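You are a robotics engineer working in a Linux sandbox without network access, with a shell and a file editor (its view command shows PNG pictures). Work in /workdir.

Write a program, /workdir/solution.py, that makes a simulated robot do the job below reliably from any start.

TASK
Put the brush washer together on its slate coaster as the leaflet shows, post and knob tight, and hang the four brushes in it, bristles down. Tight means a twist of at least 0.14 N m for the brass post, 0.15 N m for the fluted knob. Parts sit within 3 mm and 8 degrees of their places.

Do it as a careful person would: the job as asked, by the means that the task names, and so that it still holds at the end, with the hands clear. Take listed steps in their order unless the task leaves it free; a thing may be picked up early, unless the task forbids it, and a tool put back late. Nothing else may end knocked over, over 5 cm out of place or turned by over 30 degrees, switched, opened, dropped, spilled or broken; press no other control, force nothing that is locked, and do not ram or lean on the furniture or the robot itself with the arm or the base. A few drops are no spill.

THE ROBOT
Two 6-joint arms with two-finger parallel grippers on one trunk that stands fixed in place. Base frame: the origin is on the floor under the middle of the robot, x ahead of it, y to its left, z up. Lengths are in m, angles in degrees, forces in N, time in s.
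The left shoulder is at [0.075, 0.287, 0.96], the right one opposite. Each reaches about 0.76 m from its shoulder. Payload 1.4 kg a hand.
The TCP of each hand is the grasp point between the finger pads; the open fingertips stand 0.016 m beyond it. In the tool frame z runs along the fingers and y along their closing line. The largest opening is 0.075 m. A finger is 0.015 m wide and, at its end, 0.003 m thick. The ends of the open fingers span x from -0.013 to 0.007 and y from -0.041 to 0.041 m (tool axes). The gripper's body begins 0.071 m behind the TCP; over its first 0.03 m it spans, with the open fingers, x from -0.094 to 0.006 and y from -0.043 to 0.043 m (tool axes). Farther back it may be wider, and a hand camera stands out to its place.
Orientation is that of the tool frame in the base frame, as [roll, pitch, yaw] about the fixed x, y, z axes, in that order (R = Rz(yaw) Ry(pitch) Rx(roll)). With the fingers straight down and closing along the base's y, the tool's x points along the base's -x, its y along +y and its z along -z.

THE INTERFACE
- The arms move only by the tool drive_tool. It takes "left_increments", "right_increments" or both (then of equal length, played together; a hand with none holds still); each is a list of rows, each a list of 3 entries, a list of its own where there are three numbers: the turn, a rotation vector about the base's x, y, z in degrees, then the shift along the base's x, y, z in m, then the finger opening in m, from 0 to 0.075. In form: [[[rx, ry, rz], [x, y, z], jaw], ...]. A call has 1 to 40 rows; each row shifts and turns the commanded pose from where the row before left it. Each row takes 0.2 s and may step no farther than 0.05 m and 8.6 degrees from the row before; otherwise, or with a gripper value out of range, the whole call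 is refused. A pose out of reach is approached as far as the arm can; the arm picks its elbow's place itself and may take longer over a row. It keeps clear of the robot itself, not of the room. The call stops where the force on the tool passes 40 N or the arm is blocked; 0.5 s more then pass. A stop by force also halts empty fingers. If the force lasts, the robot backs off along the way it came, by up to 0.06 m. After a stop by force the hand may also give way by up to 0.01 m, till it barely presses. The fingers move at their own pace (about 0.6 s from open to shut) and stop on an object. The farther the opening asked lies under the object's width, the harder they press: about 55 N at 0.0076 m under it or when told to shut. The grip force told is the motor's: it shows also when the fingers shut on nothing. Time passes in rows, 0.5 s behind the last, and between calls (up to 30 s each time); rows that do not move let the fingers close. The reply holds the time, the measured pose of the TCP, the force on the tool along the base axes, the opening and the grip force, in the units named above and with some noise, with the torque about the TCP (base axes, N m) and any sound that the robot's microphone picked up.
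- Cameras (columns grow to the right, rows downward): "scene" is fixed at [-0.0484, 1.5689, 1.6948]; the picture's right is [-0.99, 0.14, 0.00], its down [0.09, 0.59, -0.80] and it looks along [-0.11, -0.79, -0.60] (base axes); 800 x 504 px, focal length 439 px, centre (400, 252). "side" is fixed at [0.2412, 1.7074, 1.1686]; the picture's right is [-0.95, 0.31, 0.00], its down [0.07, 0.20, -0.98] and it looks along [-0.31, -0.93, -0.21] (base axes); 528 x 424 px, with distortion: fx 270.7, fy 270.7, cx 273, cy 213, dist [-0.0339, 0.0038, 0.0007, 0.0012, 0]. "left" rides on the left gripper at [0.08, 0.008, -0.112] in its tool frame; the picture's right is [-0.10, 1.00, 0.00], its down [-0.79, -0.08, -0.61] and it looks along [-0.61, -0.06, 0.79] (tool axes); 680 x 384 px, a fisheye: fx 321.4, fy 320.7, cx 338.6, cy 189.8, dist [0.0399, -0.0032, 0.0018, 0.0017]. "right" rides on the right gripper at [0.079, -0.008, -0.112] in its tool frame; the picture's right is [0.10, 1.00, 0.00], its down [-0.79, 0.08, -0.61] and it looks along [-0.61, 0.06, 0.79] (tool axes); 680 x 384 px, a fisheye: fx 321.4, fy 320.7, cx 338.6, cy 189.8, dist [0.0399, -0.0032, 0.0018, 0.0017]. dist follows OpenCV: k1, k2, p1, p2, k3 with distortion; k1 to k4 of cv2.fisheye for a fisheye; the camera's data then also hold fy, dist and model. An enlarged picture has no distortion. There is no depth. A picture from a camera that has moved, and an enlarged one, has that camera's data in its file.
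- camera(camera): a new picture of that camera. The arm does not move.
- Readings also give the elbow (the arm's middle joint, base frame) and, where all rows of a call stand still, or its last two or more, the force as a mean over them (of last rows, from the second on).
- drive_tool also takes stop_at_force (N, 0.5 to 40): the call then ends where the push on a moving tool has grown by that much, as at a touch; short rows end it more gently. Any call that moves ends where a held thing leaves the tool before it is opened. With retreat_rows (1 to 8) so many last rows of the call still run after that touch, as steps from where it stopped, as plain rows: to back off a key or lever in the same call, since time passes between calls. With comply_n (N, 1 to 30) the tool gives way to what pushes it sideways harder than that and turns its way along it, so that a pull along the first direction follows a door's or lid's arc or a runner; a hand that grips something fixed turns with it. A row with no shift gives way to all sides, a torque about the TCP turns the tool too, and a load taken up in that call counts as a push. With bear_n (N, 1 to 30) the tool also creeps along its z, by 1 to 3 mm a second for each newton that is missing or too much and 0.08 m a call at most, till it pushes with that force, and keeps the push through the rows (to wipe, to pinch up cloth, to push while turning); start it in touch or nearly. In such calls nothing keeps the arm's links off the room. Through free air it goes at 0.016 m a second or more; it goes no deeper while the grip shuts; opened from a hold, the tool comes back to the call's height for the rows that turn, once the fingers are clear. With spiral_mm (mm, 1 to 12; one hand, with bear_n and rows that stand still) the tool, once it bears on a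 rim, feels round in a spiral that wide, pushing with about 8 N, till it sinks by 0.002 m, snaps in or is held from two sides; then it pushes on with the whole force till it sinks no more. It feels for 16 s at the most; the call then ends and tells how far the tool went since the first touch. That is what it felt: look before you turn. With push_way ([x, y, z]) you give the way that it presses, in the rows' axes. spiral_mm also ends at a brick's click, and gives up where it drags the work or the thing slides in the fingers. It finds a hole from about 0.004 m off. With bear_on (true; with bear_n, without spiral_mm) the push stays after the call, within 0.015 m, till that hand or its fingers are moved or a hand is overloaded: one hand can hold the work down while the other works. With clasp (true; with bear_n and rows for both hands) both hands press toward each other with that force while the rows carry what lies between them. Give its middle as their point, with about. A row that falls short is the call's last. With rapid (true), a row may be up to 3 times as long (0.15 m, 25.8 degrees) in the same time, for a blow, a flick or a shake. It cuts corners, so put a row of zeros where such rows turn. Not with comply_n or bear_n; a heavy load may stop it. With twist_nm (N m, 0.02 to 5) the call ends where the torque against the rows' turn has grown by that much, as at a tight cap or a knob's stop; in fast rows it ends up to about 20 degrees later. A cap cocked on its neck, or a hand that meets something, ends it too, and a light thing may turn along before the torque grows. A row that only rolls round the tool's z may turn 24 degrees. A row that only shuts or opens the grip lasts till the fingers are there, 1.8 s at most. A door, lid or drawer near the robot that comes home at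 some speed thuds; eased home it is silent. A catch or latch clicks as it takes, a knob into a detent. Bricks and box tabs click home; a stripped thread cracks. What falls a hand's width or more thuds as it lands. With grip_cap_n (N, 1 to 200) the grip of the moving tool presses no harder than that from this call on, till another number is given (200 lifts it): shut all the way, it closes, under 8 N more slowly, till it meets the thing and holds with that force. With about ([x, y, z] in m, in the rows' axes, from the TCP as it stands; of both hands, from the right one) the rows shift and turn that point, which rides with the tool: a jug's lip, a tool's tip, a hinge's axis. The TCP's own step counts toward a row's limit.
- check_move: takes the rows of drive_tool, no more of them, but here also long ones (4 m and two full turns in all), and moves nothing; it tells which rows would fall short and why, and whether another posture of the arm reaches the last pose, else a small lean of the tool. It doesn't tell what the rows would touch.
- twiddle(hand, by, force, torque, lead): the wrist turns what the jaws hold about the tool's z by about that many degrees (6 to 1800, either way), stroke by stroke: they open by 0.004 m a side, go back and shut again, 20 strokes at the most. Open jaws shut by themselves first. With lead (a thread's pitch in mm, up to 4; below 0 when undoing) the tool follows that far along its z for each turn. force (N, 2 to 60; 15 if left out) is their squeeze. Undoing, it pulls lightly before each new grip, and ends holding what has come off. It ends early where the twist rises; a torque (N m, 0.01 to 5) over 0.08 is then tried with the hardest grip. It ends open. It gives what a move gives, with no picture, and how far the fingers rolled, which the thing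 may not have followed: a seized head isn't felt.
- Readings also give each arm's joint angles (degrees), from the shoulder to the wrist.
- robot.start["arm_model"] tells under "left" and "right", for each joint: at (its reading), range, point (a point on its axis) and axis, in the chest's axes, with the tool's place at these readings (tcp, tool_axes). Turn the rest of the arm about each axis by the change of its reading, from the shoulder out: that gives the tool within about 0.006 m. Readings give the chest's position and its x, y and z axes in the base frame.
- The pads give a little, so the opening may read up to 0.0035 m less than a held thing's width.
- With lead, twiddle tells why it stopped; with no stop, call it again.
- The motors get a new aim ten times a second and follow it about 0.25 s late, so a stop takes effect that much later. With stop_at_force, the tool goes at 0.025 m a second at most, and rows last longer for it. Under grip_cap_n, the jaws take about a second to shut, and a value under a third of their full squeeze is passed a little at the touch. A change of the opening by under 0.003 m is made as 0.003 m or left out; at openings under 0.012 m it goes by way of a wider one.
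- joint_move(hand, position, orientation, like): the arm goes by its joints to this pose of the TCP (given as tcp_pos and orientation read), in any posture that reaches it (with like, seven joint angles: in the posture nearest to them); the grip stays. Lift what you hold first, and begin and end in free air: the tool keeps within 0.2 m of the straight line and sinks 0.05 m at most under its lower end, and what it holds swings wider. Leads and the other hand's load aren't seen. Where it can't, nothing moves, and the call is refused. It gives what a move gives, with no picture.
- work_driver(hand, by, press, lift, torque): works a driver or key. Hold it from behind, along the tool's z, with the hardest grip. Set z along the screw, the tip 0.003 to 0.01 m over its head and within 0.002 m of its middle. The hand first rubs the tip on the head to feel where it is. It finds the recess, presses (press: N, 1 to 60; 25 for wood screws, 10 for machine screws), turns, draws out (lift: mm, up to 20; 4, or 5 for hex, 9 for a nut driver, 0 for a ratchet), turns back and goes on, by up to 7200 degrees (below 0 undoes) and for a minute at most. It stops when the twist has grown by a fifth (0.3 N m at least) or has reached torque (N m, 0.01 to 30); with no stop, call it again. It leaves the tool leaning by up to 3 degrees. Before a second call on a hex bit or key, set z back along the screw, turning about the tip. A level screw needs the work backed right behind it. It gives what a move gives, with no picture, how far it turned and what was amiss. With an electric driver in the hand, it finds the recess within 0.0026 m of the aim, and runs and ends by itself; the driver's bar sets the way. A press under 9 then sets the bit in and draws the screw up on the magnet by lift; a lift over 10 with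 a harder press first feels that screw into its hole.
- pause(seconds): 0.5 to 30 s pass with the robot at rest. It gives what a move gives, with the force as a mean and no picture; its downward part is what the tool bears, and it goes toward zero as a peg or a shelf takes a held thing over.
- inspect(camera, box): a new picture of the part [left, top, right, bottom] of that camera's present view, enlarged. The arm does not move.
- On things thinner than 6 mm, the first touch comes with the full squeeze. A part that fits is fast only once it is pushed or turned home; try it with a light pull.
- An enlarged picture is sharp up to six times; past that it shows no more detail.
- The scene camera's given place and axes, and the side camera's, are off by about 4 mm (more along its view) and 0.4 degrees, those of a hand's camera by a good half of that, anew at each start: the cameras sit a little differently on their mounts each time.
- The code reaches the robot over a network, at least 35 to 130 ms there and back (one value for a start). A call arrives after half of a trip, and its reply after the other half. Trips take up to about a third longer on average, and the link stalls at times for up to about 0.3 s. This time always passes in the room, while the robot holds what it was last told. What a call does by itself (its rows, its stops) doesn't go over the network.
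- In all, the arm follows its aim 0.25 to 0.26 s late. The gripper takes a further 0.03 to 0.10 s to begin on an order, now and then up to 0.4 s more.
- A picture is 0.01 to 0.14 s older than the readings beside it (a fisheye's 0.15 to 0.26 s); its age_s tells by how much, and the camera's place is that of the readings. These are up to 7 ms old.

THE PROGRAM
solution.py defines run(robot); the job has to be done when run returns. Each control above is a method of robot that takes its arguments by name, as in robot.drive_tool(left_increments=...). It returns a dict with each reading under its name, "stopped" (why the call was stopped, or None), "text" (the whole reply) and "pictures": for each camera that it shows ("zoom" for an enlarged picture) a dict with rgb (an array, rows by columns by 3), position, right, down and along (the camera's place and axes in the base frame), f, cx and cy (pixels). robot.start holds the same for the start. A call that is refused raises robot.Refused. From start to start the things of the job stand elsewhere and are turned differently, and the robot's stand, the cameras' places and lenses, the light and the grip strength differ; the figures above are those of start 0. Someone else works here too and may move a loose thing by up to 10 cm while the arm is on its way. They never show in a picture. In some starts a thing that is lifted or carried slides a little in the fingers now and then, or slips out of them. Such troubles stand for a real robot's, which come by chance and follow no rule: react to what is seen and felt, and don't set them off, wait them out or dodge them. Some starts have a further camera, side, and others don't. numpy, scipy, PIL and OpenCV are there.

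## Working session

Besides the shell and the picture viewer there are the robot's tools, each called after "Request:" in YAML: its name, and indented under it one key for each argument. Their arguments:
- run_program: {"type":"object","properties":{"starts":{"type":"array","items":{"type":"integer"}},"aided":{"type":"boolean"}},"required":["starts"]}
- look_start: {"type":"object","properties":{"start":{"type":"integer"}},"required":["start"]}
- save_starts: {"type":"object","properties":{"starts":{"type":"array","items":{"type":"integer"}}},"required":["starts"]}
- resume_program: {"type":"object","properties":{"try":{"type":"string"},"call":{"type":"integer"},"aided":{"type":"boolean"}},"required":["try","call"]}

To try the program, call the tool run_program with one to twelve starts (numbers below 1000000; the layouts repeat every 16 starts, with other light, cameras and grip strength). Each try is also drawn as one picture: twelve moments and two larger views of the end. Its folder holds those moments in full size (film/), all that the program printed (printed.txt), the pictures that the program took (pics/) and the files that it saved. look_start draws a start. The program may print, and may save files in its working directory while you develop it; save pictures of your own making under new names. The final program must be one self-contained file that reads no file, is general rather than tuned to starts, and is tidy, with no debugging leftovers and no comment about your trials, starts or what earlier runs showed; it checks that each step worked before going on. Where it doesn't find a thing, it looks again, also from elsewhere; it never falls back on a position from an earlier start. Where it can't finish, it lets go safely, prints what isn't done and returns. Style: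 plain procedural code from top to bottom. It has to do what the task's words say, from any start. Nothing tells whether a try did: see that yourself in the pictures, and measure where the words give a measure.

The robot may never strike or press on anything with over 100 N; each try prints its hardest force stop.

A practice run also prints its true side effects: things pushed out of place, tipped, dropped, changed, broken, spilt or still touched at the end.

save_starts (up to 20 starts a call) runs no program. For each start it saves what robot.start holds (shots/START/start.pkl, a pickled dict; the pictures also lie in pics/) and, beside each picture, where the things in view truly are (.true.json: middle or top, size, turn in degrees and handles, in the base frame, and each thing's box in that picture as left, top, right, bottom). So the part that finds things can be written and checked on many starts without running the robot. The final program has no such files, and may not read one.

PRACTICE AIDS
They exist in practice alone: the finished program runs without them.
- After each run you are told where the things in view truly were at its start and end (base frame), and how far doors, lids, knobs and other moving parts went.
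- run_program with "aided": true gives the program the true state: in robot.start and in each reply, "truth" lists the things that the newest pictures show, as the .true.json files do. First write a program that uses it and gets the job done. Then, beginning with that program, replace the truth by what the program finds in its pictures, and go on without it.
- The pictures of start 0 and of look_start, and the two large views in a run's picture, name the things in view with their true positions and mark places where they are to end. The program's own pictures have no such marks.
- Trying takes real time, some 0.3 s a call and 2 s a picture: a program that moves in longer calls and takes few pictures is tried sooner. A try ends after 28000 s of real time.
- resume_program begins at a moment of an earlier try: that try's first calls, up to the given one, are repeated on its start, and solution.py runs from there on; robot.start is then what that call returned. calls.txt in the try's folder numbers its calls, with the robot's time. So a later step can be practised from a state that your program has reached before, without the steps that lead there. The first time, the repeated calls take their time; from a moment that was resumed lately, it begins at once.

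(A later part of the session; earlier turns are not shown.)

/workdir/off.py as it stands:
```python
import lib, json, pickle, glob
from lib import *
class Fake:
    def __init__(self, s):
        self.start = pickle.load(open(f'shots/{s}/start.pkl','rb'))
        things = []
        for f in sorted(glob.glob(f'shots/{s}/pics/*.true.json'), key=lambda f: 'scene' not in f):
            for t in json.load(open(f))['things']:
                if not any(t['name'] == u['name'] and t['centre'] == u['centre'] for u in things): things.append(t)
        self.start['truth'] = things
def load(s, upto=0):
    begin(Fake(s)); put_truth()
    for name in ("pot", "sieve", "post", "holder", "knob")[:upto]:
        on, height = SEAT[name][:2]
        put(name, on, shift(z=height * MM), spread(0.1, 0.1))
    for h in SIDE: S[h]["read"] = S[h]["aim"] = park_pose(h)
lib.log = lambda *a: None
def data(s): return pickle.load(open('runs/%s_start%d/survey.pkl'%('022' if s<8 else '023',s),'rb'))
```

```bash
cd /workdir && cat src/60_handling.py src/62_placing.py
```

```text
# ---------------------------------------------------------------- planning how to carry a part

# Per part, in mm: its width in the grip, the fingers' play round it, how far beyond the TCP its axis lies,
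# and the height of that point (of the holder and the knob: of the fingertips).
GRIP = {"pot": (8, 24, 4, 46), "sieve": (18, 20, 6, 32), "post": (16, 22, 4, 40), "holder": (22, 22, 8, 12),
        "knob": (26, 22, 8, 2.5), "brush": (11.5, 16, 7, 134)}
# What it sits on, and in mm: at what height, at what height it first meets it, and at what height it is let go.
SEAT = {"pot": ("coaster", 16, 23, 16), "sieve": ("pot", 4, 56, 4), "post": ("pot", 44, 55, 49),
        "holder": ("post", 52, 85, 52), "knob": ("post", 74, 85, 81), "brush": ("holder", -66, 10, -61)}
# What is measured together with it.
LANDMARKS = {"pot": ["coaster"], "sieve": ["pot", "coaster"], "post": ["pot", "coaster"], "holder": ["post", "pot"],
             "knob": ["pot", "coaster"], "brush": ["holder", "pot"]}


def opening(name):
    width, play = GRIP[kind(name)][:2]
    return (width + play) * MM


def grasp(name, lean, spin):
    """The tool's pose in a part's frame, its fingers leaning so far from the part's axis."""
    depth, height = GRIP[kind(name)][2:]
    if kind(name) in ("holder", "knob"):
        height += (16 - depth) * np.cos(np.radians(lean)) + 6 * abs(np.sin(np.radians(lean)))
    return frame(attitude(spin, lean), (0, 0, height * MM)) @ shift(z=-depth * MM)


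def off_table(name, T):
    """The tool's pose, raised a little if the fingertips would touch the table."""
    corners = apply(T, [(x, y * (opening(name) / 2 + 0.003), 0.016) for x in (0.006, -0.007) for y in (-1, 1)])
    return shift(z=float(np.clip(TABLE + 1.2 * MM - corners[:, 2].min(), 0, 0.01))) @ T


def grip_pose(name, at, lean, spin):
    return off_table(name, at @ grasp(name, lean, spin))


def seat(name, lift=0.0):
    """Where a part belongs, or that far above."""
    on, height = SEAT[kind(name)][:2]
    x, y = RINGS[THINGS[name]["ring"]] if kind(name) == "brush" else (0, 0)
    return pose(on) @ shift(x * MM, y * MM, height * MM + lift)


def entry(name):
    return (SEAT[kind(name)][2] - SEAT[kind(name)][1]) * MM


def release(name):
    return (SEAT[kind(name)][3] - SEAT[kind(name)][1]) * MM


def withdrawn(T):
    return shift(z=0.02) @ T @ shift(z=-0.03)


def cost_of(hand, poses, jaw, room):
    """How awkward it is to pass through these poses; infinite where it can't be done."""
    free = gap = 1e3
    for T in poses:
        free = min(free, slack(hand, T))
        if free < 3:
            return np.inf
    for T in poses:
        gap = min(gap, clearance(hand, T, jaw, room))
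        if gap < 0.001:
            return np.inf
    q = joints(hand, poses[0])
    narrow = max(0, 16 - free) / 6 + max(0, 7 - free) / 2 + max(0, 12 - gap / MM) / 6 + max(0, 4 - gap / MM) / 2
    return narrow + (q[5] / 80) ** 2 + ((q[4] - 90) / 50) ** 2


def leans(name, at, least=10):
    if at[2, 2] > 0.7 and kind(name) != "brush":
        return range(least, 65, 5)
    return range(20 if at[2, 2] > 0.3 else 55, 130, 5)


def best_take(hand, name, at, lean, room):
    """The cost and the spin of the best way to take a part that is at a pose."""
    options = [(np.inf, 0)]
    level = heading(at[2, :2] * -1)
    for spin in range(30, 390, 60) if name == "post" and at[2, 2] > 0.7 else level + np.arange(0, 360, 15):
        T = grip_pose(name, at, lean, spin)
        if T[2, 2] < -0.4 and abs(T[2, 1]) < 0.3:
            poses = [T, T @ shift(z=-0.03), T @ shift(z=-0.06), shift(z=0.04) @ T]
            options.append((cost_of(hand, poses, opening(name), room) + (T[2, 1] / 0.25) ** 2, spin))
    return min(options)


def ways_in(hand, name, G, room, step=15):
    """The ways to put in a part that is held at G, best first: each with its cost and the pose above the place."""
    options = []
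    for yaw in range(0, 360, step):
        T = frame(rz(yaw - heading(G[:3, 1])), seat(name, release(name))[:3, 3]) @ G
        poses = [T, shift(z=entry(name) - release(name) + 0.02) @ T, withdrawn(T)]
        options.append((cost_of(hand, poses, (GRIP[kind(name)][0] + 10) * MM, room), poses[1]))
    return sorted(options, key=cost)


def give_cost(hand, name, lean, room):
    return cost(ways_in(hand, name, grasp(name, lean, 0), room)[0])


def lean_cost(name, lean):
    return ((lean - (65 if kind(name) == "brush" else 20)) / 25) ** 2


def give_costs(name):
    rooms = {hand: surroundings(hand, [name], other_arm=False) for hand in SIDE}
    return {(hand, lean): give_cost(hand, name, lean, rooms[hand]) + lean_cost(name, lean)
            for hand in SIDE for lean in leans(name, pose(name))}


def plan_carry(name, at, gives):
    """The cost, hand, lean and spin of the best way to carry a part from a pose to its place."""
    best = np.inf, None, None, None
    for (hand, lean), give in sorted(gives.items(), key=lambda item: item[1]):
        if give < best[0]:
            take, spin = best_take(hand, name, at, lean, surroundings(hand, [name], other_arm=False))
            best = min(best, (take + give, hand, lean, spin), key=cost)
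    return best


def on_table(name, R, x, y):
    """The pose of a part that rests on the table, turned so, with its grip over a point."""
    at = frame(R, vec(x, y, 0) - R[:, 2] * GRIP[kind(name)][3] * MM)
    return shift(z=TABLE - extent(name, at)[:, 2].min()) @ at


def free_spots(hand, name, R, G):
    """Places on the table where a hand can put down a part that it holds at G, best first, with their costs."""
    room, now, spots = surroundings(hand, [name], other_arm=False), pose(name), []
    bare = cv2.distanceTransform((S["table"] & (S["bare"] > 0)).astype(np.uint8), cv2.DIST_L2, 3) * CELL
    for x, y, turn in itertools.product(np.arange(0.27, 0.52, 0.04), np.arange(-0.52, 0.53, 0.04), range(0, 360, 30)):
        at = on_table(name, rz(turn) @ R, x, y)
        T = at @ G
        if slack(hand, T) > 8 and slack(hand, shift(z=0.04) @ T) > 8:
            balls = thing_balls(name, at)
            gap = min([sample(bare, cells(balls)[None]).min()]
                      + [gap_to_thing(balls, *item) for item in room["things"].items()])
            if gap > 0.02:
                q = joints(hand, T)
                spots.append((max(0, 0.05 - gap) / 0.02 + norm((at - now)[:2, 3]) / 0.4 + (q[5] / 90) ** 2, at))
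    return sorted(spots, key=cost)


def plan_relay(name, gives):
    """The cost, hand, lean and spin for taking a part, and where to put it down for a better grip."""
    best = np.inf, None, None, None, None
    for hand in SIDE:
        room = surroundings(hand, [name], other_arm=False)
        takes = {lean: best_take(hand, name, pose(name), lean, room) for lean in leans(name, pose(name), -40)}
        lean = min(takes, key=lambda lean: cost(takes[lean]) + max(0, 10 - lean) / 25)
        take, spin = takes[lean]
        if take < best[0]:
            G = inv(pose(name)) @ grip_pose(name, pose(name), lean, spin)
            spots = free_spots(hand, name, pose(name)[:3, :3], G)
            few = dict(sorted(gives.items(), key=lambda item: item[1])[:6])
            for total, at in spots[::len(spots) // 60 + 1]:
                total += take + cost_of(hand, [off_table(name, at @ G)], opening(name), room)
                if total + min(few.values()) < best[0]:
                    best = min(best, (total + plan_carry(name, at, few)[0], hand, lean, spin, at), key=cost)
    return best


# ---------------------------------------------------------------- taking and putting down

def in_hand(hand, name):
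    """Takes a part to be gripped, and so to lie midway between the pads."""
    THINGS[name]["resting"] = pose(name)[:3, :3]
    attach(name, hand)
    at = THINGS[name]["at"]
    point = apply(at, inv(at)[2, 3] * UP)
    at = shift(y=-point[1]) @ turn_about(point, swing(at[:3, 2], at[:3, 2] * [1, 0, 1])) @ at
    put(name, hand, at @ frame(rz(wrap(heading(at[1]), 60) * (name == "post"))), np.zeros(6))
    loosen(name, spread([0.5, 1.5, 0.5], [1.2, 0.3, 1.2]), pose(hand))
    S[hand]["holds"] = name


def gripping(hand, name):
    return -5 < S[hand]["width"] / MM - GRIP[kind(name)][0] < 3


def check_hold(hand, name):
    """Measures how a part sits in the fingers, where it may have slid."""
    if not (gripping(hand, name) and look_widely(hand, name, (SLIDE, 3 * SLIDE), pose(hand))):
        raise Trouble("the %s is not in the hand as it should be" % name)


def confirm(hand, name):
    """Makes sure that a part is still where it was, or near there."""
    allowances = spread([0, 0, 1], [0.5, 0.5, 0]), spread([2, 2, 6], [8, 8, 2])
    if not look_widely(hand, name, allowances, frame(p=pose(name)[:3, 3])):
        THINGS[name]["lost"] = True
        raise Trouble("the %s is not where it was" % name)


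def lift_clear(hand, name, height):
    """Raises a held part by so much, or as far as it takes to get it off the washer."""
    sideways, upward, _ = miss(name)
    move(hand, shift(z=max(height, (entry(name) - upward + 0.02) * (sideways < 0.07))) @ pose(hand), step=0.012)


def pick(hand, name, lean, spin):
    travel(hand, [grip_pose(name, pose(name), lean, spin) @ shift(z=-0.06)], opening(name))
    confirm(hand, name)
    T = grip_pose(name, pose(name), lean, spin)
    if slack(hand, T) < 0 or clearance(hand, T, opening(name), surroundings(hand, [name])) < -0.003:
        raise Trouble("the %s can't be taken as planned" % name)
    move(hand, T @ shift(z=-0.014))
    confirm(hand, name)
    if settle(hand, grip_pose(name, pose(name), lean, spin), 1.2 * MM) > 0.006:
        THINGS[name]["lost"] = True
        raise Trouble("the fingers can't get round the " + name)
    set_jaw(hand, 0)
    log("gripped", name, S[hand]["width"], logo(inv(grip_pose(name, pose(name), lean, spin)) @ pose(hand)) * ([57.3] * 3 + [1000] * 3))  # dev
    if not gripping(hand, name):
        set_jaw(hand, opening(name))
        THINGS[name]["lost"] = True
        raise Trouble("the fingers missed the " + name)
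    in_hand(hand, name)
    lift_clear(hand, name, 0.04)
    check_hold(hand, name)


def let_go(hand, name):
    S[hand]["holds"] = None
    attach(name, None)
    set_jaw(hand, (GRIP[kind(name)][0] + 10) * MM)
    move(hand, withdrawn(pose(hand)))


def set_down(hand, name, at):
    """Puts a held part on the table."""
    def over(height):
        return off_table(name, shift(z=height) @ at @ inv(pose(name)) @ pose(hand))

    travel(hand, [over(0.035)])
    loosen(name, SLIDE, pose(hand))
    look(hand, name)
    move(hand, over(0.015))
    for height in (0.004, 0, -0.002):
        nudge(hand, (over(height) - pose(hand))[:3, 3], rotvec(over(0)[:3, :3] @ pose(hand)[:3, :3].T), step=0.002)
    drive(hand, [], (GRIP[kind(name)][0] + 4) * MM, rest=6)
    let_go(hand, name)
    put(name, None, on_table(name, at[:3, :3], *apply(pose(name), GRIP[kind(name)][3] * MM * UP)[:2]), spread(2.5, 3))
    confirm(hand, name)


def put_aside(hand, name):
    """Puts a held part on a free spot of the table, resting as it did before."""
    spots = free_spots(hand, name, THINGS[name]["resting"], inv(pose(name)) @ pose(hand))
    if not spots:
        raise Trouble("no room to put the %s down" % name)
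    set_down(hand, name, spots[0][1])


def fetch(name):
    """Takes a part in a grip that will do for putting it in its place, by way of the table if need be."""
    for _ in range(3):
        gives = give_costs(name)
        direct = plan_carry(name, pose(name), gives)
        relay = plan_relay(name, gives) if cost(direct) > 4 else direct
        log("plan", name, direct, relay[:4])  # dev
        if cost(min(direct, relay, key=cost)) == np.inf:
            break
        if cost(direct) <= cost(relay):
            return pick(direct[1], name, *direct[2:])
        pick(relay[1], name, *relay[2:4])
        set_down(relay[1], name, relay[4])
    THINGS[name]["lost"] = True
    raise Trouble("no way to carry the " + name)


# ---------------------------------------------------------------- putting parts together

def miss(name):
    """How far a part is from its place: sideways (a brush at its collar), upward and in degrees."""
    off = inv(seat(name)) @ pose(name)
    collar = np.clip(0.071 - off[2, 3], 0, 0.071) * (kind(name) == "brush")
    return norm(apply(off, collar * UP)[:2]), off[2, 3], angle(off[:3, 2], UP)


def look_at_joint(eye, name):
    """Measures a part together with what it goes on; tells whether the part was seen."""
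    below = LANDMARKS[kind(name)]
    if THINGS[name]["on"] in SIDE:
        loosen(name, 0.1 * SLIDE, pose(THINGS[name]["on"]))
    pic = take_picture(eye, np.concatenate([extent(part, pose(part), 3) for part in (name, below[below[0] == "post"])]))
    seen = measure_parts(eye, pic, [name] + below)
    if not set(seen) & set(below):
        THINGS["coaster"]["lost"] = True
        raise Trouble("the coaster is not where it was")
    return name in seen and ("holder" in seen or name not in BRUSHES)


def look_at_held(eye, name):
    if not look_at_joint(eye, name):
        raise Trouble("the %s is not to be seen over its place" % name)


def side_views(eye, name):
    """Poses from which a free hand sees the tip of a held brush and its ring: those across the best, and the best."""
    ring, room, options = seat(name, entry(name))[:3, 3], surroundings(eye), []
    room["arm"] = np.concatenate([room["arm"], room["arm"] - [0, 0, 0.09, 0]])
    points = np.array([ring + rz(a) @ vec(0.007, 0, z) for a in range(0, 360, 45) for z in (0, 0.002, 0.04)])
    for awkward, T in views(eye, ring, 45, room):
        view = inv(T @ THINGS["camera " + eye]["at"])
        scene = {other: view @ pose(other) for other in STEPS + ["fingers " + OTHER[eye]] if other != name}
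        options.append((awkward + 8 * (1 - unhidden(apply(view, points), scene, 0.3).mean()), T,
                        unit((ring - inv(view)[:3, 3]) * [1, 1, 0])))
    if not options:
        raise Trouble("the other hand has no view of the ring")
    best = sorted(options, key=cost)
    across = sorted(options, key=lambda option: cost(option) + 8 * (option[2] @ best[0][2]) ** 2)
    log("views %.1f %.1f apart %.0f" % (best[0][0], across[0][0], angle(best[0][2], across[0][2])), best[0][1][:3, 3], across[0][1][:3, 3])  # dev
    return across, best


def step_to(hand, name, lift):
    """Moves a held part upright over its place, to so far above it."""
    now, goal = pose(name), seat(name, lift)
    spin = rotvec(swing(now[:3, 2], goal[:3, 2]))
    nudge(hand, (goal - now)[:3, 3], spin * (norm(spin) > np.radians(0.5)), now[:3, 3])
    off = inv(seat(name)) @ pose(name)  # dev
    log("   step", "%.1f" % (lift / MM), off[:3, 3] / MM, "%.1f" % miss(name)[2], "lag", (S[hand]["aim"] - S[hand]["read"])[:3, 3] / MM, S["reply"][hand + "_ft_force"])  # dev


def line_up(hand, eye, name):
    """Brings a held part to just over where it enters."""
    within = (1.5 if kind(name) in ("brush", "pot") else 0.9) * MM
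    for lifts in ((0.012, 0.008), (0.005, 0.003), (0.002,), (0.002,), (0.002,), ()):
        look_at_held(eye, name)
        if len(lifts) < 2 and miss(name)[0] < within:
            return
        for lift in lifts:
            step_to(hand, name, entry(name) + lift)


def lower_to(hand, eye, name, lift):
    """Lets a held part down, pressing only lightly; tells whether it got there."""
    for _ in range(3):
        step_to(hand, name, lift)
        if miss(name)[1] < lift + 0.0015:
            break
    loosen("pot" if name != "pot" else "coaster", spread(0, [0.3, 0.3, 0]))
    look_at_held(eye, name)
    log("   lowered", "%.1f" % (lift / MM), np.array(miss(name)) * [1000, 1000, 1])  # dev
    return miss(name)[1] < lift + (0.005 if lift > release(name) + 0.005 and lift < entry(name) - 0.008 else 0.0028)


def insert(hand, eye, name):
    """Lines a part up and lets it down into its place, anew as long as it meets an edge; tells whether it went in."""
    first, last = entry(name) - 0.0045, release(name) - 0.001
    for _ in range(6):
        line_up(hand, eye, name)
        hover = S[hand]["aim"]
        lifts = np.linspace(first, last, 1 + int(np.ceil((first - last - 0.001) / 0.025)))
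        if all(lower_to(hand, eye, name, lift) and miss(name)[0] < 0.004 for lift in lifts):
            return True
        drive(hand, [shift(z=0.012) @ hover], step=0.012)
    return False


def take_as_seated(name, most=0.0):
    """Takes a part to be in its place, or on its thread at most so far above."""
    on, lift = SEAT[kind(name)][0], float(np.clip(miss(name)[1], 0, most))
    turn = heading((inv(pose(on)) @ pose(name))[:3, 0])
    play = {"pot": 0.8, "sieve": 0.4, "holder": 0.4, "brush": 1.0}.get(kind(name), 0.1)
    put(name, on, inv(pose(on)) @ seat(name, lift) @ frame(rz(turn)),
        spread([0.2, 0.2, 2 * (name in SYMMETRY)], [play, play, 0.2 + lift / MM / 4]))


def check_seat(eye, name):
    """Tells whether a part that was let go sits in its place; if not, it counts as loose or as lost."""
    before, top = pose(name), release(name) * (name in THREADED)
    take_as_seated(name, top)
    loosen(name, spread([1.5, 1.5, 0], [1, 1, 1.5]), seat(name, 0.071 * (kind(name) == "brush")))
    THINGS[name]["lost"] = False
    seen = look_at_joint(eye, name)
    sideways, upward, tilt = miss(name)
    log("placed", name, seen, np.array(miss(name)) * [1000, 1000, 1])  # dev
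    if seen and sideways < 0.006 and upward < top + 0.0028 and tilt < 7:
        take_as_seated(name, top)
        return True
    put(name, None, pose(name) if seen else before, spread(3, 3))
    THINGS[name]["lost"] = not seen
    return False


def put_in(hand, name):
    """Puts a held part in its place, or on its thread."""
    options = ways_in(hand, name, inv(pose(name)) @ pose(hand), surroundings(hand, [name], other_arm=False), 5)
    if cost(options[0]) == np.inf:
        put_aside(hand, name)
        raise Trouble("the %s could not be put in with that grip" % name)
    travel(hand, [over for awkward, over in options[:12:3] if awkward < np.inf])
    check_hold(hand, name)
    eye = OTHER[hand] if kind(name) == "brush" else hand
    for options in side_views(eye, name) if eye != hand else []:
        travel(eye, [option[1] for option in options[:5]], 0.075, may_park=False)
        look_at_held(eye, name)
        step_to(hand, name, entry(name) + 0.015)
    if not insert(hand, eye, name):
        put_aside(hand, name)
        raise Trouble("the %s does not go in" % name)
    let_go(hand, name)
    if not check_seat(eye, name):
        THINGS[name]["lost"] = True
        raise Trouble("the %s does not sit in its place" % name)


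def choose_ring(name):
    """Gives a brush the free ring that would be hardest to get at once the others are taken."""
    taken = [THINGS[other]["ring"] for other in BRUSHES if THINGS[other]["on"] == "holder"]
    hand = min(SIDE, key=lambda side: norm(pose(name)[:3, 3] - arm_base(side)))
    room, places, hardness = surroundings(hand, [name], other_arm=False), {}, {}
    for ring in set(range(4)) - set(taken):
        THINGS[name]["ring"] = ring
        places[ring] = seat(name)
    for ring in places:
        THINGS[name]["ring"] = ring
        things = {**room["things"], **{"brush in %d" % other: at for other, at in places.items() if other != ring}}
        hardness[ring] = sum(min(9, give_cost(hand, name, lean, dict(room, things=things))) for lean in (65, 85))
    THINGS[name]["ring"] = max(hardness, key=hardness.get)
    log("rings", hardness)  # dev
```

```bash
cd /workdir && cat src/70_screwing.py src/80_main.py src/90_dev.py; cat dev/drop.py; cat build.py
```

```text
# ---------------------------------------------------------------- screwing

THREADED = ("post", "knob")
PITCH = 1.25 * MM
GIVE = vec(0.72, 0.8, 0.9, 6.1, 6.1, 5.9)
LIGHT, FIRM = 2.5, 19.0


def wrench(name, lean, yaw):
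    """The tool's pose for turning a part that stands on its thread."""
    return frame(p=pose(name)[:3, 3] - 3 * MM * (name == "knob") * UP) @ grasp(name, lean, yaw)


def turning_jaw(name):
    return (GRIP[name][0] + 15) * MM


def pressing(hand, T, push):
    """The command that makes the soft joints (GIVE: degrees per N m) push straight down with the tool at T."""
    read = reading_for(hand, T)
    q = joints(hand, read)
    points, axes, nominal = chain(hand, q)
    torques = (np.cross(apply(nominal, 0.005 * UP) - points, -push * UP) * axes).sum(1)
    return chain(hand, q + GIVE * torques)[2] @ inv(nominal) @ read


def can_turn(hand, name, T, push, room):
    if slack(hand, T) < 6 or clearance(hand, T, turning_jaw(name), room) < 0.004:
        return False
    command = pressing(hand, T, push)
    return slack(hand, command) > 6 and gap_to_trunk(hand_balls(command, 0.03)) > 0.003


def plan_strokes(name, push, span):
    """The hand, the part, the lean, and the headings (up to span apart) between which it can be turned."""
    options = []
    for hand, lean in itertools.product(SIDE, (0, 10, 20, 30, 40)):
        room = surroundings(hand, [name], other_arm=False)
        middle = azimuth(hand, pose(name)[:3, 3])
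        yaws = np.array([yaw for yaw in middle + np.arange(-100, 101, 10)
                         if can_turn(hand, name, wrench(name, lean, yaw), push, room)])
        run = max(np.split(yaws, np.flatnonzero(np.diff(yaws) > 11) + 1), key=len)
        if len(run) > 4:
            width = min(span, run[-1] - run[0])
            centre = np.clip(middle, run[0] + width / 2, run[-1] - width / 2)
            near = norm((pose(hand) - pose(name))[:3, 3]) < 0.12
            free = slack(hand, withdrawn(wrench(name, lean, centre)))
            if free > 5:
                options.append((abs(lean - 12) + 3 * max(0, 20 - free) - width / 2 - 8 * near,
                                hand, name, lean, centre - width / 2, centre + width / 2))
    if not options:
        raise Trouble("no way to turn the " + name)
    log("strokes", min(options))  # dev
    return min(options)[1:]


def yaw_of(hand):
    return heading(pose(hand)[:3, 1]) - 90


def sweep(hand, name, lean, start, end, step, push=0.0, **options):
    """Swings the hand round the part's axis."""
    yaws = np.linspace(start, end, int(abs(end - start) / step) + 2)[1:]
    drive(hand, [pressing(hand, wrench(name, lean, yaw), push) for yaw in yaws], turn=step + 0.3, step=0.05, **options)


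def look_at_thread(hand, name):
    if not look_at_joint(hand, name):
        THINGS[name]["lost"] = True
        raise Trouble("the %s is not to be seen on its thread" % name)


def approach_thread(hand, name, lean, low, high):
    travel(hand, [withdrawn(wrench(name, lean, (low + high) / 2))], turning_jaw(name))
    look_at_thread(hand, name)
    move(hand, wrench(name, lean, (low + high) / 2))


def leave_thread(hand, name, lean, low, high):
    sweep(hand, name, lean, low, (low + high) / 2, 8)
    move(hand, withdrawn(pose(hand)))


def stroke(hand, name, lean, low, high, push):
    """Grips the part near the heading high and turns it toward low; gives the turn and the twist that was felt."""
    spare = (high - heading(pose(name)[:3, 0]) + 38) % 60 - 8
    start = high - (spare if name == "post" and high - spare - low > 40 else 0)
    sweep(hand, name, lean, start + wrap(yaw_of(hand) - start + 90) - 90, start, 20, rapid=True, rest=1)
    look_at_thread(hand, name)
    trim(hand)
    settle(hand, wrench(name, lean, start), 1.3 * MM, height=2, tries=3)
    set_jaw(hand, 0)
    yaw, twists = start, []
    try:
        if not gripping(hand, name):
            raise Trouble("the fingers missed the " + name)
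        ramp = [push] if push == LIGHT else np.linspace(push / 4, push, 4)
        drive(hand, [pressing(hand, wrench(name, lean, start), part) for part in ramp], step=0.012)
        for end in np.linspace(start, low, 2 if push == LIGHT else 6)[1:]:
            sweep(hand, name, lean, yaw, end, 8 if push == LIGHT else 5, push)
            yaw = end
            twists.append(S["reply"][hand + "_wrist_torque"][2])
    finally:
        if push > LIGHT:
            drive(hand, [pressing(hand, wrench(name, lean, yaw), push * k / 4) for k in (3, 2, 1, 0)], step=0.012)
        set_jaw(hand, turning_jaw(name))
    turn = (start - yaw_of(hand) + 30) % 360 - 30
    sunk = min(max(miss(name)[1], 0), turn / 360 * PITCH)
    THINGS[name]["at"] = THINGS[name]["at"] @ frame(rz(-turn), (0, 0, -sunk))
    loosen(name, spread([0, 0, 4 * (name == "post")], [0, 0, 0.25]))
    loosen("pot", spread([0.05, 0.05, 0], [0.5, 0.5, 0.02]))
    loosen("coaster", spread(0, [0.3, 0.3, 0]))
    log("   stroke %.0f" % turn, "push", push, "twist", twists, "h %.2f" % (miss(name)[1] / MM), dev_turns())  # dev
    return turn, float(np.mean(twists[-3:]))


def screw_home(name):
    """Runs a part down its thread, then tightens it while pressing the pot into the coaster so that it holds."""
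    plan = plan_strokes(name, LIGHT, 190)
    approach_thread(*plan)
    left = (miss(name)[1] / PITCH + 0.1) * 360
    while left > 0 or miss(name)[1] > 0.5 * MM:
        if left < -3 * 360:
            raise Trouble("the %s does not go down its thread" % name)
        left -= max(20, stroke(*plan, LIGHT)[0])
    firm_plan = plan_strokes(name, FIRM, 130)
    if firm_plan[:3] != plan[:3]:
        leave_thread(*plan)
        approach_thread(*firm_plan)
    checkpoint(name + "down")  # dev
    if not any(stroke(*firm_plan, FIRM)[1] > 0.3 for _ in range(6)):
        raise Trouble("the %s does not get tight" % name)
    leave_thread(*firm_plan)
    look_at_thread(firm_plan[0], name)
    if miss(name)[1] > 0.0015:
        raise Trouble("the %s is tight before it is down" % name)
    take_as_seated(name)
    if name == "knob":
        measure_turn(firm_plan[0], close_up(firm_plan[0], "holder"), "holder")


# ---------------------------------------------------------------- the job

def back_away(hand):
    """After a mishap: draws a hand clear, and notes if its part has slipped out."""
    name = S[hand]["holds"]
    drive(hand, [], rest=3)
    if name and gripping(hand, name):
        return lift_clear(hand, name, 0.02 * (pose(hand)[2, 3] < 0.9))
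    if name:
        S[hand]["holds"] = None
        attach(name, None)
        THINGS[name]["lost"] = True
    if pose(hand)[2, 3] < 0.95:
        move(hand, raised(hand, withdrawn(pose(hand)), 0.88))


def find_again(name):
    """Looks for a lost part in its place if it was lost near there, and then on the table."""
    last = pose(name)[:3, 3] * [1, 1, 0] + TABLE * UP
    for slant in (30, 50) if name != "coaster" and norm((last - pose("coaster")[:3, 3])[:2]) < 0.06 else ():
        eye = watch(seat(name)[:3, 3], slant)
        if eye and (check_seat(eye, name) or known(name)):
            return
    search([name], [last])


def install(name):
    """Sees one part into its place, taking up the work again from where a mishap left it."""
    for attempt in range(8):
        try:
            for hand in SIDE if attempt else []:
                back_away(hand)
            for part in ("coaster", name):
                if THINGS[part]["lost"]:
                    find_again(part)
            if THINGS[name]["on"] is None:
                if name in BRUSHES:
                    choose_ring(name)
                fetch(name)
            if THINGS[name]["on"] in SIDE:
                put_in(THINGS[name]["on"], name)
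            checkpoint(name.replace(" ", ""))  # dev
            if name in THREADED:
                screw_home(name)
                checkpoint(name + "tight")  # dev
            return
        except (Trouble, S["robot"].Refused) as trouble:
            print("%s: %s" % (name, trouble))
            log("TROUBLE", name, trouble)  # dev
            checkpoint("trouble%d" % S["reply"]["clock"])  # dev
    raise Trouble("gave up on the " + name)


def stand_clear(hand):
    """Puts down what the hand may still hold, and takes it out of the way."""
    for step in (lambda: S[hand]["holds"] and put_aside(hand, S[hand]["holds"]), lambda: park(hand)):
        try:
            step()
        except (Trouble, S["robot"].Refused) as trouble:
            print("While clearing the %s hand: %s" % (hand, trouble))


def run(robot):
    begin(robot)
    left = list(STEPS)
    try:
        survey()
        checkpoint("survey")  # dev
        while left:
            install(left[0])
            left.pop(0)
        print("The brush washer is together and the four brushes hang in it.")
    except (Trouble, robot.Refused) as trouble:
        print("Stopped: %s. Not done: %s." % (trouble, ", ".join(left)))
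    for hand in SIDE:
        stand_clear(hand)


import pickle, time
from PIL import Image
np.set_printoptions(precision=2, suppress=True, linewidth=220)
DEV = {"n": 0, "t0": time.time(), "file": None}


def log(*a):
    if DEV["file"] is None:
        DEV["file"] = open("log.txt", "w")
    print("[%4.0f|%4.0f]" % (S.get("reply", {}).get("clock", 0), time.time() - DEV["t0"]), *a, file=DEV["file"], flush=True)


def note_text(reply):
    for line in reply["text"].splitlines():
        if not re.match(r"(clock|chest|truth|(left|right)(_| joints allow))", line):
            log("  TEXT", line[:300])


def show(hand, pic, names, result):
    DEV["n"] += 1
    img = ((pic["rgb"] / 255.) ** 0.7 * 255).astype(np.uint8).copy()
    for name in names:
        u, good = result["dev"][name]
        for p, g in zip(u, good):
            cv2.circle(img, tuple((p * 16).astype(int)), 11, (0, 255, 0) if g > .4 else (255, 0, 255), -1, cv2.LINE_AA, 4)
    Image.fromarray(img[::-1, ::-1]).save("fit%03d.jpg" % DEV["n"], quality=88)
    exp = relative(names, "camera " + hand)[0]
    log("  fit%03d" % DEV["n"], hand, "x%.1f" % (pic["f"] / 321), "sur %.0f" % result["surprise"], " | ".join(
        "%s %.2f/%d d%.1fmm %.1fdeg" % (n, result["match"][n], len(result["dev"][n][0]), norm(a[:3, 3] - b[:3, 3]) / MM, angle(a[:3, 2], b[:3, 2]))
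        for n, a, b in zip(names, exp, result["poses"])))


def truth(word, reply=None):
    return [t for t in (reply or S["robot"].start)["truth"] if word in t["name"]]


def put_truth():
    for name, word in (("coaster", "coaster"), ("pot", "pot"), ("sieve", "sieve"), ("holder", "holder"), ("knob", "knob"), ("post", "brass")):
        t = truth(word)[0]
        put(name, None, frame(rz(t["yaw"] + 30 * (name == "post")), t["centre"][:2] + [t["foot_top_z"][0]]),
            spread([1, 1, 3] if name == "post" else [.05, .05, 2 * (name == "holder")], [1, 1, .1]))
    put("block", "post", shift(z=-0.006), spread(0, 0))
    attach("block", None)
    for i, t in enumerate(truth("wash")):
        R = rz(t["yaw"] + 90) @ ry(90)
        put(BRUSHES[i], None, frame(R, np.array(t["centre"]) - R[:, 2] * 0.085), spread([1, 1, 0], 1))


WORDS = {"post": "brass", "brush": "wash", "block": "block"}
CENTRE = {"coaster": 11.5, "pot": 28, "sieve": 20, "post": 42.5, "holder": 11, "knob": 9.5, "brush": 85, "block": 12}


def against_truth(names):
    if not DEV.get("truth"):
        return
    out = []
    for n in names:
        if kind(n) in CENTRE:
            c = apply(pose(n), [0, 0, CENTRE[kind(n)] * MM])
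            ts = [t for t in DEV["truth"] if WORDS.get(kind(n), kind(n)) in t["name"]]
            if ts:
                t = min(ts, key=lambda t: norm(c - t["centre"]))
                out.append("%s %s z%.0f tilt %.0f/%s yaw %s" % (n, np.round((c - t["centre"]) / MM), t["foot_top_z"][0] / MM, angle(pose(n)[:3, 2], UP), t["tilt"], t["yaw"]))
    if out: log("         truth:", " | ".join(out))


def checkpoint(tag):
    state = {k: v for k, v in S.items() if k not in ("robot", "reply")}
    pickle.dump((state, THINGS, S["reply"]["clock"]), open("ck_%s.pkl" % tag, "wb"))
    log("CHECKPOINT", tag, "clock", S["reply"]["clock"])


def restore(robot, blob):
    import base64, zlib
    state, things, _ = pickle.loads(zlib.decompress(base64.b64decode(blob)))
    S.update(state, robot=robot, reply=robot.start)
    THINGS.update(things)
    take_reply(robot.start)


def dev_turns():
    t = {w: [x for x in S["reply"].get("truth", []) if w in x["name"]] for w in ("knob", "holder", "brass", "pot", "coaster")}
    return " ".join("%s %.0f/%d/%.0f" % (w, v[0]["yaw"], v[0]["tilt"], v[0]["foot_top_z"][0] / MM) for w, v in t.items() if v)


def dump_case(hand, pic, names, results):
    if len(results) > 1 and pic["f"] > 400:
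        DEV["case"] = DEV.get("case", 0) + 1
        log("  case%03d" % DEV["case"], names, ["/".join("%.2f" % v for v in r["match"].values()) + " s%.0f" % r["surprise"] for r in results])
        if DEV["case"] < 60:
            state = {k: v for k, v in S.items() if k not in ("robot", "reply", "bare")}
            pickle.dump((state, THINGS, hand, {k: v for k, v in pic.items() if k not in ("log", "field")}, names, DEV.get("truth")), open("case%03d.pkl" % DEV["case"], "wb"))


def dev_leaflet(hand, poses):
    for t in (DEV.get("truth") or []) + S["reply"].get("truth", []):
        if t["name"] == "leaflet": DEV["leaflet"] = t
    t = DEV.get("leaflet")
    if t:
        d = rz(wrap(t["yaw"] + 90, 180))[:, 0]
        up = d * 0.5 + UP * 0.866
        B = frame(np.stack([up, np.cross(np.cross(up, rz(90) @ d), up), np.cross(up, rz(90) @ d)], 1), np.array(t["centre"]) * [1, 1, 0] - 0.0965 * d + TABLE * UP + 0.15 * up)
        gap = 1
        for T in poses[::2] + poses[-1:]:
            balls = hand_balls(true_tool(hand, T)[0], S[hand]["jaw"])
            q = np.maximum(abs(apply(inv(B), balls[:, :3])) - [0.15, 0.21, 0.002], 0)
            gap = min(gap, (np.linalg.norm(q, axis=1) - balls[:, 3]).min())
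        if gap < min(0.03, DEV.get("leaf_gap", 1) - 0.002):
            DEV["leaf_gap"] = gap
            log("LEAFLET gap %.0f mm" % (gap / MM), hand, poses[-1][:3, 3])
plain_travel = travel
DROPS = {}


def travel(hand, goals, jaw=None, may_park=True):
    name = S[hand]["holds"]
    if "plan" not in DROPS:
        seed = int(abs(S["robot"].start["pictures"]["left"]["rgb"].astype(int).sum())) % 100000
        rng = np.random.default_rng(seed)
        DROPS["rng"] = rng
        DROPS["plan"] = set(rng.choice(["pot", "sieve", "post", "holder", "knob", "post", "knob"], 2, replace=False)) | set(rng.choice(BRUSHES, 2, replace=False))
        log("DROP plan", DROPS["plan"])
    if name in DROPS["plan"]:
        DROPS["plan"].remove(name)
        poses = route(hand, goals[0], S[hand]["width"]) or []
        k = int(DROPS["rng"].integers(0, 5))
        if k and poses:
            drive(hand, [reading_for(hand, T) for T in poses[:k]], step=0.05)
        log("DROP", name, "at", pose(name)[:3, 3] / MM, "k", k)
        drive(hand, [], S[hand]["width"] + 0.008, rest=4)
        set_jaw(hand, 0)
        raise Trouble("dev drop")
    return plain_travel(hand, goals, jaw, may_park)


plain_search = search


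def search(names, first=()):
    DEV["fails"] = DEV.get("fails", 0)
    if DEV["fails"] > 1:
        raise Trouble("dev: no more searching")
    try:
        plain_search(names, first)
    except Trouble:
        DEV["fails"] += 1
        raise
import sys,glob,re,base64,zlib
final=len(sys.argv)>1 and sys.argv[1]=='final'
out=''
files=sorted(glob.glob('src/[0-8]*.py'))
for f in files: out+=open(f).read()
if final:
    out=''.join(l for l in out.splitlines(True) if not l.rstrip().endswith('# dev'))
else:
    out+=open('src/90_dev.py').read()
    open('lib.py','w').write(out)
    for f in sys.argv[1:]:
        if f.endswith('.pkl'): out+='\n\nBLOB = %r\n'%base64.b64encode(zlib.compress(open(f,'rb').read()))
        else: out+='\n\n'+open(f).read()
open('solution.py','w').write(out)
compile(out,'solution.py','exec')
```

```bash
cd /workdir && ./sm 032 | cut -c1-220 | head -150; cat t9.py; cat t6.py; cat t8.py
```

```text
== 032_start53 [ 474|1165] 14 cases
[  36| 155] TROUBLE pot the pot is not where it was
[ 129| 437] TROUBLE post dev drop
[ 292| 824] TROUBLE post could not find the post
[ 456|1143] TROUBLE post could not find the post
[ 461|1149] TROUBLE post dev: no more searching
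[ 464|1152] TROUBLE post dev: no more searching
[ 466|1154] TROUBLE post dev: no more searching
[ 468|1157] TROUBLE post dev: no more searching
[ 471|1160] TROUBLE post dev: no more searching
Stopped: gave up on the post. Not done: post, holder, knob, brush 1, brush 2, brush 3, brush 4.
== 032_start54 [ 897|2282] 12 cases
[  57| 203] TROUBLE pot dev drop
[ 352|1038] TROUBLE knob dev drop
[ 584|1565] TROUBLE brush 1 dev drop
[ 722|1869] TROUBLE brush 3 dev drop
[ 757|1942] TROUBLE brush 3 the fingers can't get round the brush 3
The brush washer is together and the four brushes hang in it.
== 032_start55 [ 468|1272] 0 cases
[ 141| 458] TROUBLE post dev drop
[ 403|1148] TROUBLE knob dev drop
[ 409|1163] TROUBLE knob no way to carry the knob
[ 417|1179] TROUBLE knob no way to carry the knob
[ 426|1196] TROUBLE knob no way to carry the knob
[ 434|1211] TROUBLE knob no way to carry the knob
[ 442|1229] TROUBLE knob no way to carry the knob
[ 451|1247] TROUBLE knob no way to carry the knob
[ 459|1264] TROUBLE knob no way to carry the knob
Stopped: gave up on the knob. Not done: knob, brush 1, brush 2, brush 3, brush 4.
== 032_start56 [ 752|1808] 60 cases
[ 164| 547] TROUBLE post dev drop
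[ 230| 713] LEAFLET gap 10 mm left [0.48 0.37 0.81]
[ 240| 731] TROUBLE post the post is not where it was
[ 315| 887] TROUBLE post the post is not where it was
[ 330| 919] LEAFLET gap 5 mm left [0.48 0.37 0.81]
[ 340| 934] TROUBLE post the post can't be taken as planned
[ 350| 951] LEAFLET gap -4 mm left [0.47 0.39 0.77]
[ 577|1465] TROUBLE knob the knob is not where it was
[ 586|1481] TROUBLE knob no way to carry the knob
[ 595|1488] TROUBLE knob a pose was out of reach of the right arm
[ 620|1537] TROUBLE knob no way to carry the knob
[ 650|1595] TROUBLE knob no way to carry the knob
[ 680|1663] TROUBLE knob no way to carry the knob
[ 710|1725] TROUBLE knob no way to carry the knob
[ 740|1796] TROUBLE knob no way to carry the knob
Stopped: gave up on the knob. Not done: knob, brush 1, brush 2, brush 3, brush 4.
== 032_start57 [ 491|1409] 113 cases
[ 162| 604] TROUBLE post dev drop
[ 232| 789] TROUBLE post no way to carry the post
[ 317| 979] TROUBLE post the post can't be taken as planned
[ 403|1200] TROUBLE post the post is not in the hand as it should be
[ 415|1236] TROUBLE post the post is not in the hand as it should be
[ 426|1266] TROUBLE post the post is not in the hand as it should be
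[ 438|1297] TROUBLE post the post is not in the hand as it should be
[ 450|1326] TROUBLE post the post is not in the hand as it should be
Stopped: gave up on the post. Not done: post, holder, knob, brush 1, brush 2, brush 3, brush 4.
== 032_start58 [ 828|2155] 42 cases
[ 314| 996] TROUBLE knob dev drop
[ 593|1616] TROUBLE brush 1 dev drop
[ 729|1917] TROUBLE brush 3 dev drop
[ 751|1965] TROUBLE brush 3 the brush 3 is not in the hand as it should be
[ 764|2001] TROUBLE brush 3 the brush 3 is not in the hand as it should be
[ 770|2021] TROUBLE brush 3 the brush 3 is not in the hand as it should be
[ 776|2039] TROUBLE brush 3 the brush 3 is not in the hand as it should be
[ 782|2057] TROUBLE brush 3 the brush 3 is not in the hand as it should be
[ 789|2074] TROUBLE brush 3 the brush 3 is not in the hand as it should be
[ 795|2092] TROUBLE brush 3 the brush 3 is not in the hand as it should be
Stopped: gave up on the brush 3. Not done: brush 3, brush 4.
== 032_start59 [ 529|1255] 38 cases
[ 187| 593] TROUBLE post dev drop
[ 348| 938] TROUBLE post could not find the post
[ 510|1231] TROUBLE post could not find the post
[ 515|1237] TROUBLE post dev: no more searching
[ 518|1240] TROUBLE post dev: no more searching
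[ 520|1243] TROUBLE post dev: no more searching
[ 522|1246] TROUBLE post dev: no more searching
[ 525|1249] TROUBLE post dev: no more searching
Stopped: gave up on the post. Not done: post, holder, knob, brush 1, brush 2, brush 3, brush 4.
== 032_start60 [1001|2626] 4 cases
[ 142| 491] TROUBLE post dev drop
[ 355|1087] TROUBLE holder dev drop
[ 848|2247] TROUBLE brush 3 dev drop
[ 931|2461] TROUBLE brush 4 dev drop
The brush washer is together and the four brushes hang in it.
== 032_start61 [ 286| 841] 24 cases
[  41| 167] TROUBLE pot the pot is not where it was
[  70| 244] TROUBLE pot dev drop
[ 161| 533] TROUBLE post dev drop
[ 209| 665] TROUBLE post no way to carry the post
[ 220| 692] TROUBLE post no way to carry the post
[ 230| 719] TROUBLE post no way to carry the post
[ 241| 745] TROUBLE post no way to carry the post
[ 251| 771] TROUBLE post no way to carry the post
[ 262| 798] TROUBLE post no way to carry the post
[ 272| 825] TROUBLE post no way to carry the post
Stopped: gave up on the post. Not done: post, holder, knob, brush 1, brush 2, brush 3, brush 4.
== 032_start62 [ 793|1986] 4 cases
[ 102| 363] TROUBLE sieve dev drop
[ 366|1121] TROUBLE knob dev drop
[ 640|1721] TROUBLE brush 1 dev drop
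[ 664|1760] TROUBLE brush 1 the fingers missed the brush 1
[ 685|1800] TROUBLE brush 1 the fingers missed the brush 1
[ 707|1841] TROUBLE brush 1 the fingers missed the brush 1
[ 728|1879] TROUBLE brush 1 the fingers missed the brush 1
[ 749|1914] TROUBLE brush 1 the fingers missed the brush 1
[ 768|1946] TROUBLE brush 1 the fingers missed the brush 1
[ 787|1979] TROUBLE brush 1 the fingers missed the brush 1
Stopped: gave up on the brush 1. Not done: brush 1, brush 2, brush 3, brush 4.
== 032_start64 [ 346| 962] 44 cases
[  54| 188] TROUBLE pot dev drop
[ 134| 454] TROUBLE post dev drop
[ 160| 529] TROUBLE post no way to carry the post
[ 190| 601] TROUBLE post no way to carry the post
[ 220| 680] TROUBLE post no way to carry the post
[ 250| 757] TROUBLE post no way to carry the post
[ 279| 830] TROUBLE post no way to carry the post
[ 308| 893] TROUBLE post no way to carry the post
[ 335| 952] TROUBLE post no way to carry the post
Stopped: gave up on the post. Not done: post, holder, knob, brush 1, brush 2, brush 3, brush 4.
== 032_start68 [ 765|2067] 5 cases
[  72| 272] TROUBLE sieve dev drop
[ 333|1074] TROUBLE knob dev drop
[ 587|1682] TROUBLE brush 1 dev drop
[ 694|1933] TROUBLE brush 2 no way to carry the brush 2
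[ 706|1956] TROUBLE brush 2 no way to carry the brush 2
[ 715|1971] TROUBLE brush 2 no way to carry the brush 2
[ 723|1990] TROUBLE brush 2 no way to carry the brush 2
[ 732|2007] TROUBLE brush 2 no way to carry the brush 2
[ 740|2022] TROUBLE brush 2 no way to carry the brush 2
[ 749|2040] TROUBLE brush 2 no way to carry the brush 2
[ 757|2059] TROUBLE brush 2 no way to carry the brush 2
Stopped: gave up on the brush 2. Not done: brush 2, brush 3, brush 4.
from t6 import *
import json, re, os, glob
from PIL import Image
def load_pic(f, hand):
    pic=json.load(open(f[:-4]+'.json')); pic={k:(np.array(v) if isinstance(v,list) else v) for k,v in pic.items()}
    pic['rgb']=np.array(Image.open(f).convert('RGB'))
    note_reading(hand, camera_pose(pic) @ inv(S[hand]["mount"])); S[hand]['width']=0.075
    return prepared(pic)
CASES={53:(128,[.554,.374,.761]),56:(157,[.477,.384,.748]),57:(161,[.492,.28,.748]),59:(152,[.548,.239,.763]),61:(154,[.531,.143,.748]),64:(134,[.513,.211,.748])}
def first_ck(s): 
    t=[l for l in open('runs/032_start%d/log.txt'%s) if 'CHECKPOINT trouble' in l or 'DROP post at' in l]
    i=[k for k,l in enumerate(t) if 'DROP' in l][0]
    return 'runs/032_start%d/ck_%s.pkl'%(s,t[i+1].split('CHECKPOINT ')[1].split()[0])
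def pics(s,n=2):
    fs=sorted(f for f in glob.glob('runs/032_start%d/pics/*.png'%s) if re.search('left|right',f) and int(os.path.basename(f)[:3])>=CASES[s][0])
    return [(f,'left' if 'left' in f else 'right') for f in fs[:n]]
def lose(name):
    for h in SIDE: S[h]['holds']=None
    attach(name,None); THINGS[name]['lost']=True
if __name__=='__main__':
    rows=[]
    for s in CASES:
        ck(first_ck(s)); lose('post')
        f,hand=pics(s)[0]; pic=load_pic(f,hand)
        tint,seen=table_map(hand,pic)
        c=np.array(CASES[s][1]); u=pixels(pic,apply(inv(pose('camera '+hand)),c)).astype(int)
        crop=cv2.resize(np.pad(pic['rgb'],((70,70),(70,70),(0,0)))[u[1]:u[1]+140,u[0]:u[0]+140],(280,280),interpolation=cv2.INTER_CUBIC)
        own=likeness(tint,LOOKS['post'][:2],0.3)*seen; k=cells(c[None])[0].astype(int)
        m=cv2.resize((own[k[1]-28:k[1]+28,k[0]-28:k[0]+28]*255).astype(np.uint8),(280,280),interpolation=cv2.INTER_NEAREST)
        w=np.linalg.norm(GRID-c,axis=2)<0.05; b=tint[w][:,1]; top=tint[w][b>np.percentile(b,90)]
        print(s,[(p[:2].round(3),round(w)) for p,w in patches(tint,seen,'post')], c, np.median(top,0))
        rows.append(np.vstack([crop,np.dstack([m]*3)]))
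    Image.fromarray(np.hstack(rows)).save('m.png')
from off import *
import sys, time
def ck(f):
    st,th,clock=pickle.load(open(f,'rb')); S.clear(); S.update(st); THINGS.clear(); THINGS.update(th); S['reply']={'clock':clock}
if __name__=='__main__':
    ck('runs/031_start48/ck_trouble715.pkl')
    np.set_printoptions(precision=3)
    print(pose('brush 3')); print(apply(pose('brush 3'),[(0,0,0),(0,0,.17)])); print(pose('right'))
    b=(S['bare']>0).astype(np.uint8)*255
    cv2.imwrite('m2.png', cv2.resize(b.T[::-1,::-1],None,fx=2,fy=2))
from t6 import *
import glob
seen=set()
for d in sorted(glob.glob('runs/031_start*')+glob.glob('runs/029_start*'), reverse=True):
    s=int(d.split('start')[1])
    if s%16 in seen: continue
    try:
        ck(d+'/ck_survey.pkl'); table=area_round(["coaster"] + STEPS, 15) & ~area_round(BRUSHES, 20)
        out=[]
        for tag,name in [('survey','pot'),('pot','sieve'),('sieve','post'),('posttight','holder'),('holder','knob'),('knobtight','brush 1'),('brush1','brush 2'),('brush2','brush 3'),('brush3','brush 4')]:
            try: ck(d+'/ck_%s.pkl'%tag)
            except FileNotFoundError: continue
            S['table']=table
            if name in BRUSHES: choose_ring(name)
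            g=give_costs(name); a=plan_carry(name,pose(name),g)
            if a[0]>4:
                r=plan_relay(name,g)
                out.append('%s %.1f/%.1f %s'%(name,a[0],r[0], '' if r[4] is None else '%s %d %s %.0f'%(r[1][0],r[2],r[4][:2,3],heading(r[4][:3,2]))))
        seen.add(s%16); print(s, s%16, ' | '.join(out), flush=True)
    except Exception as e: print(s, repr(e))
```

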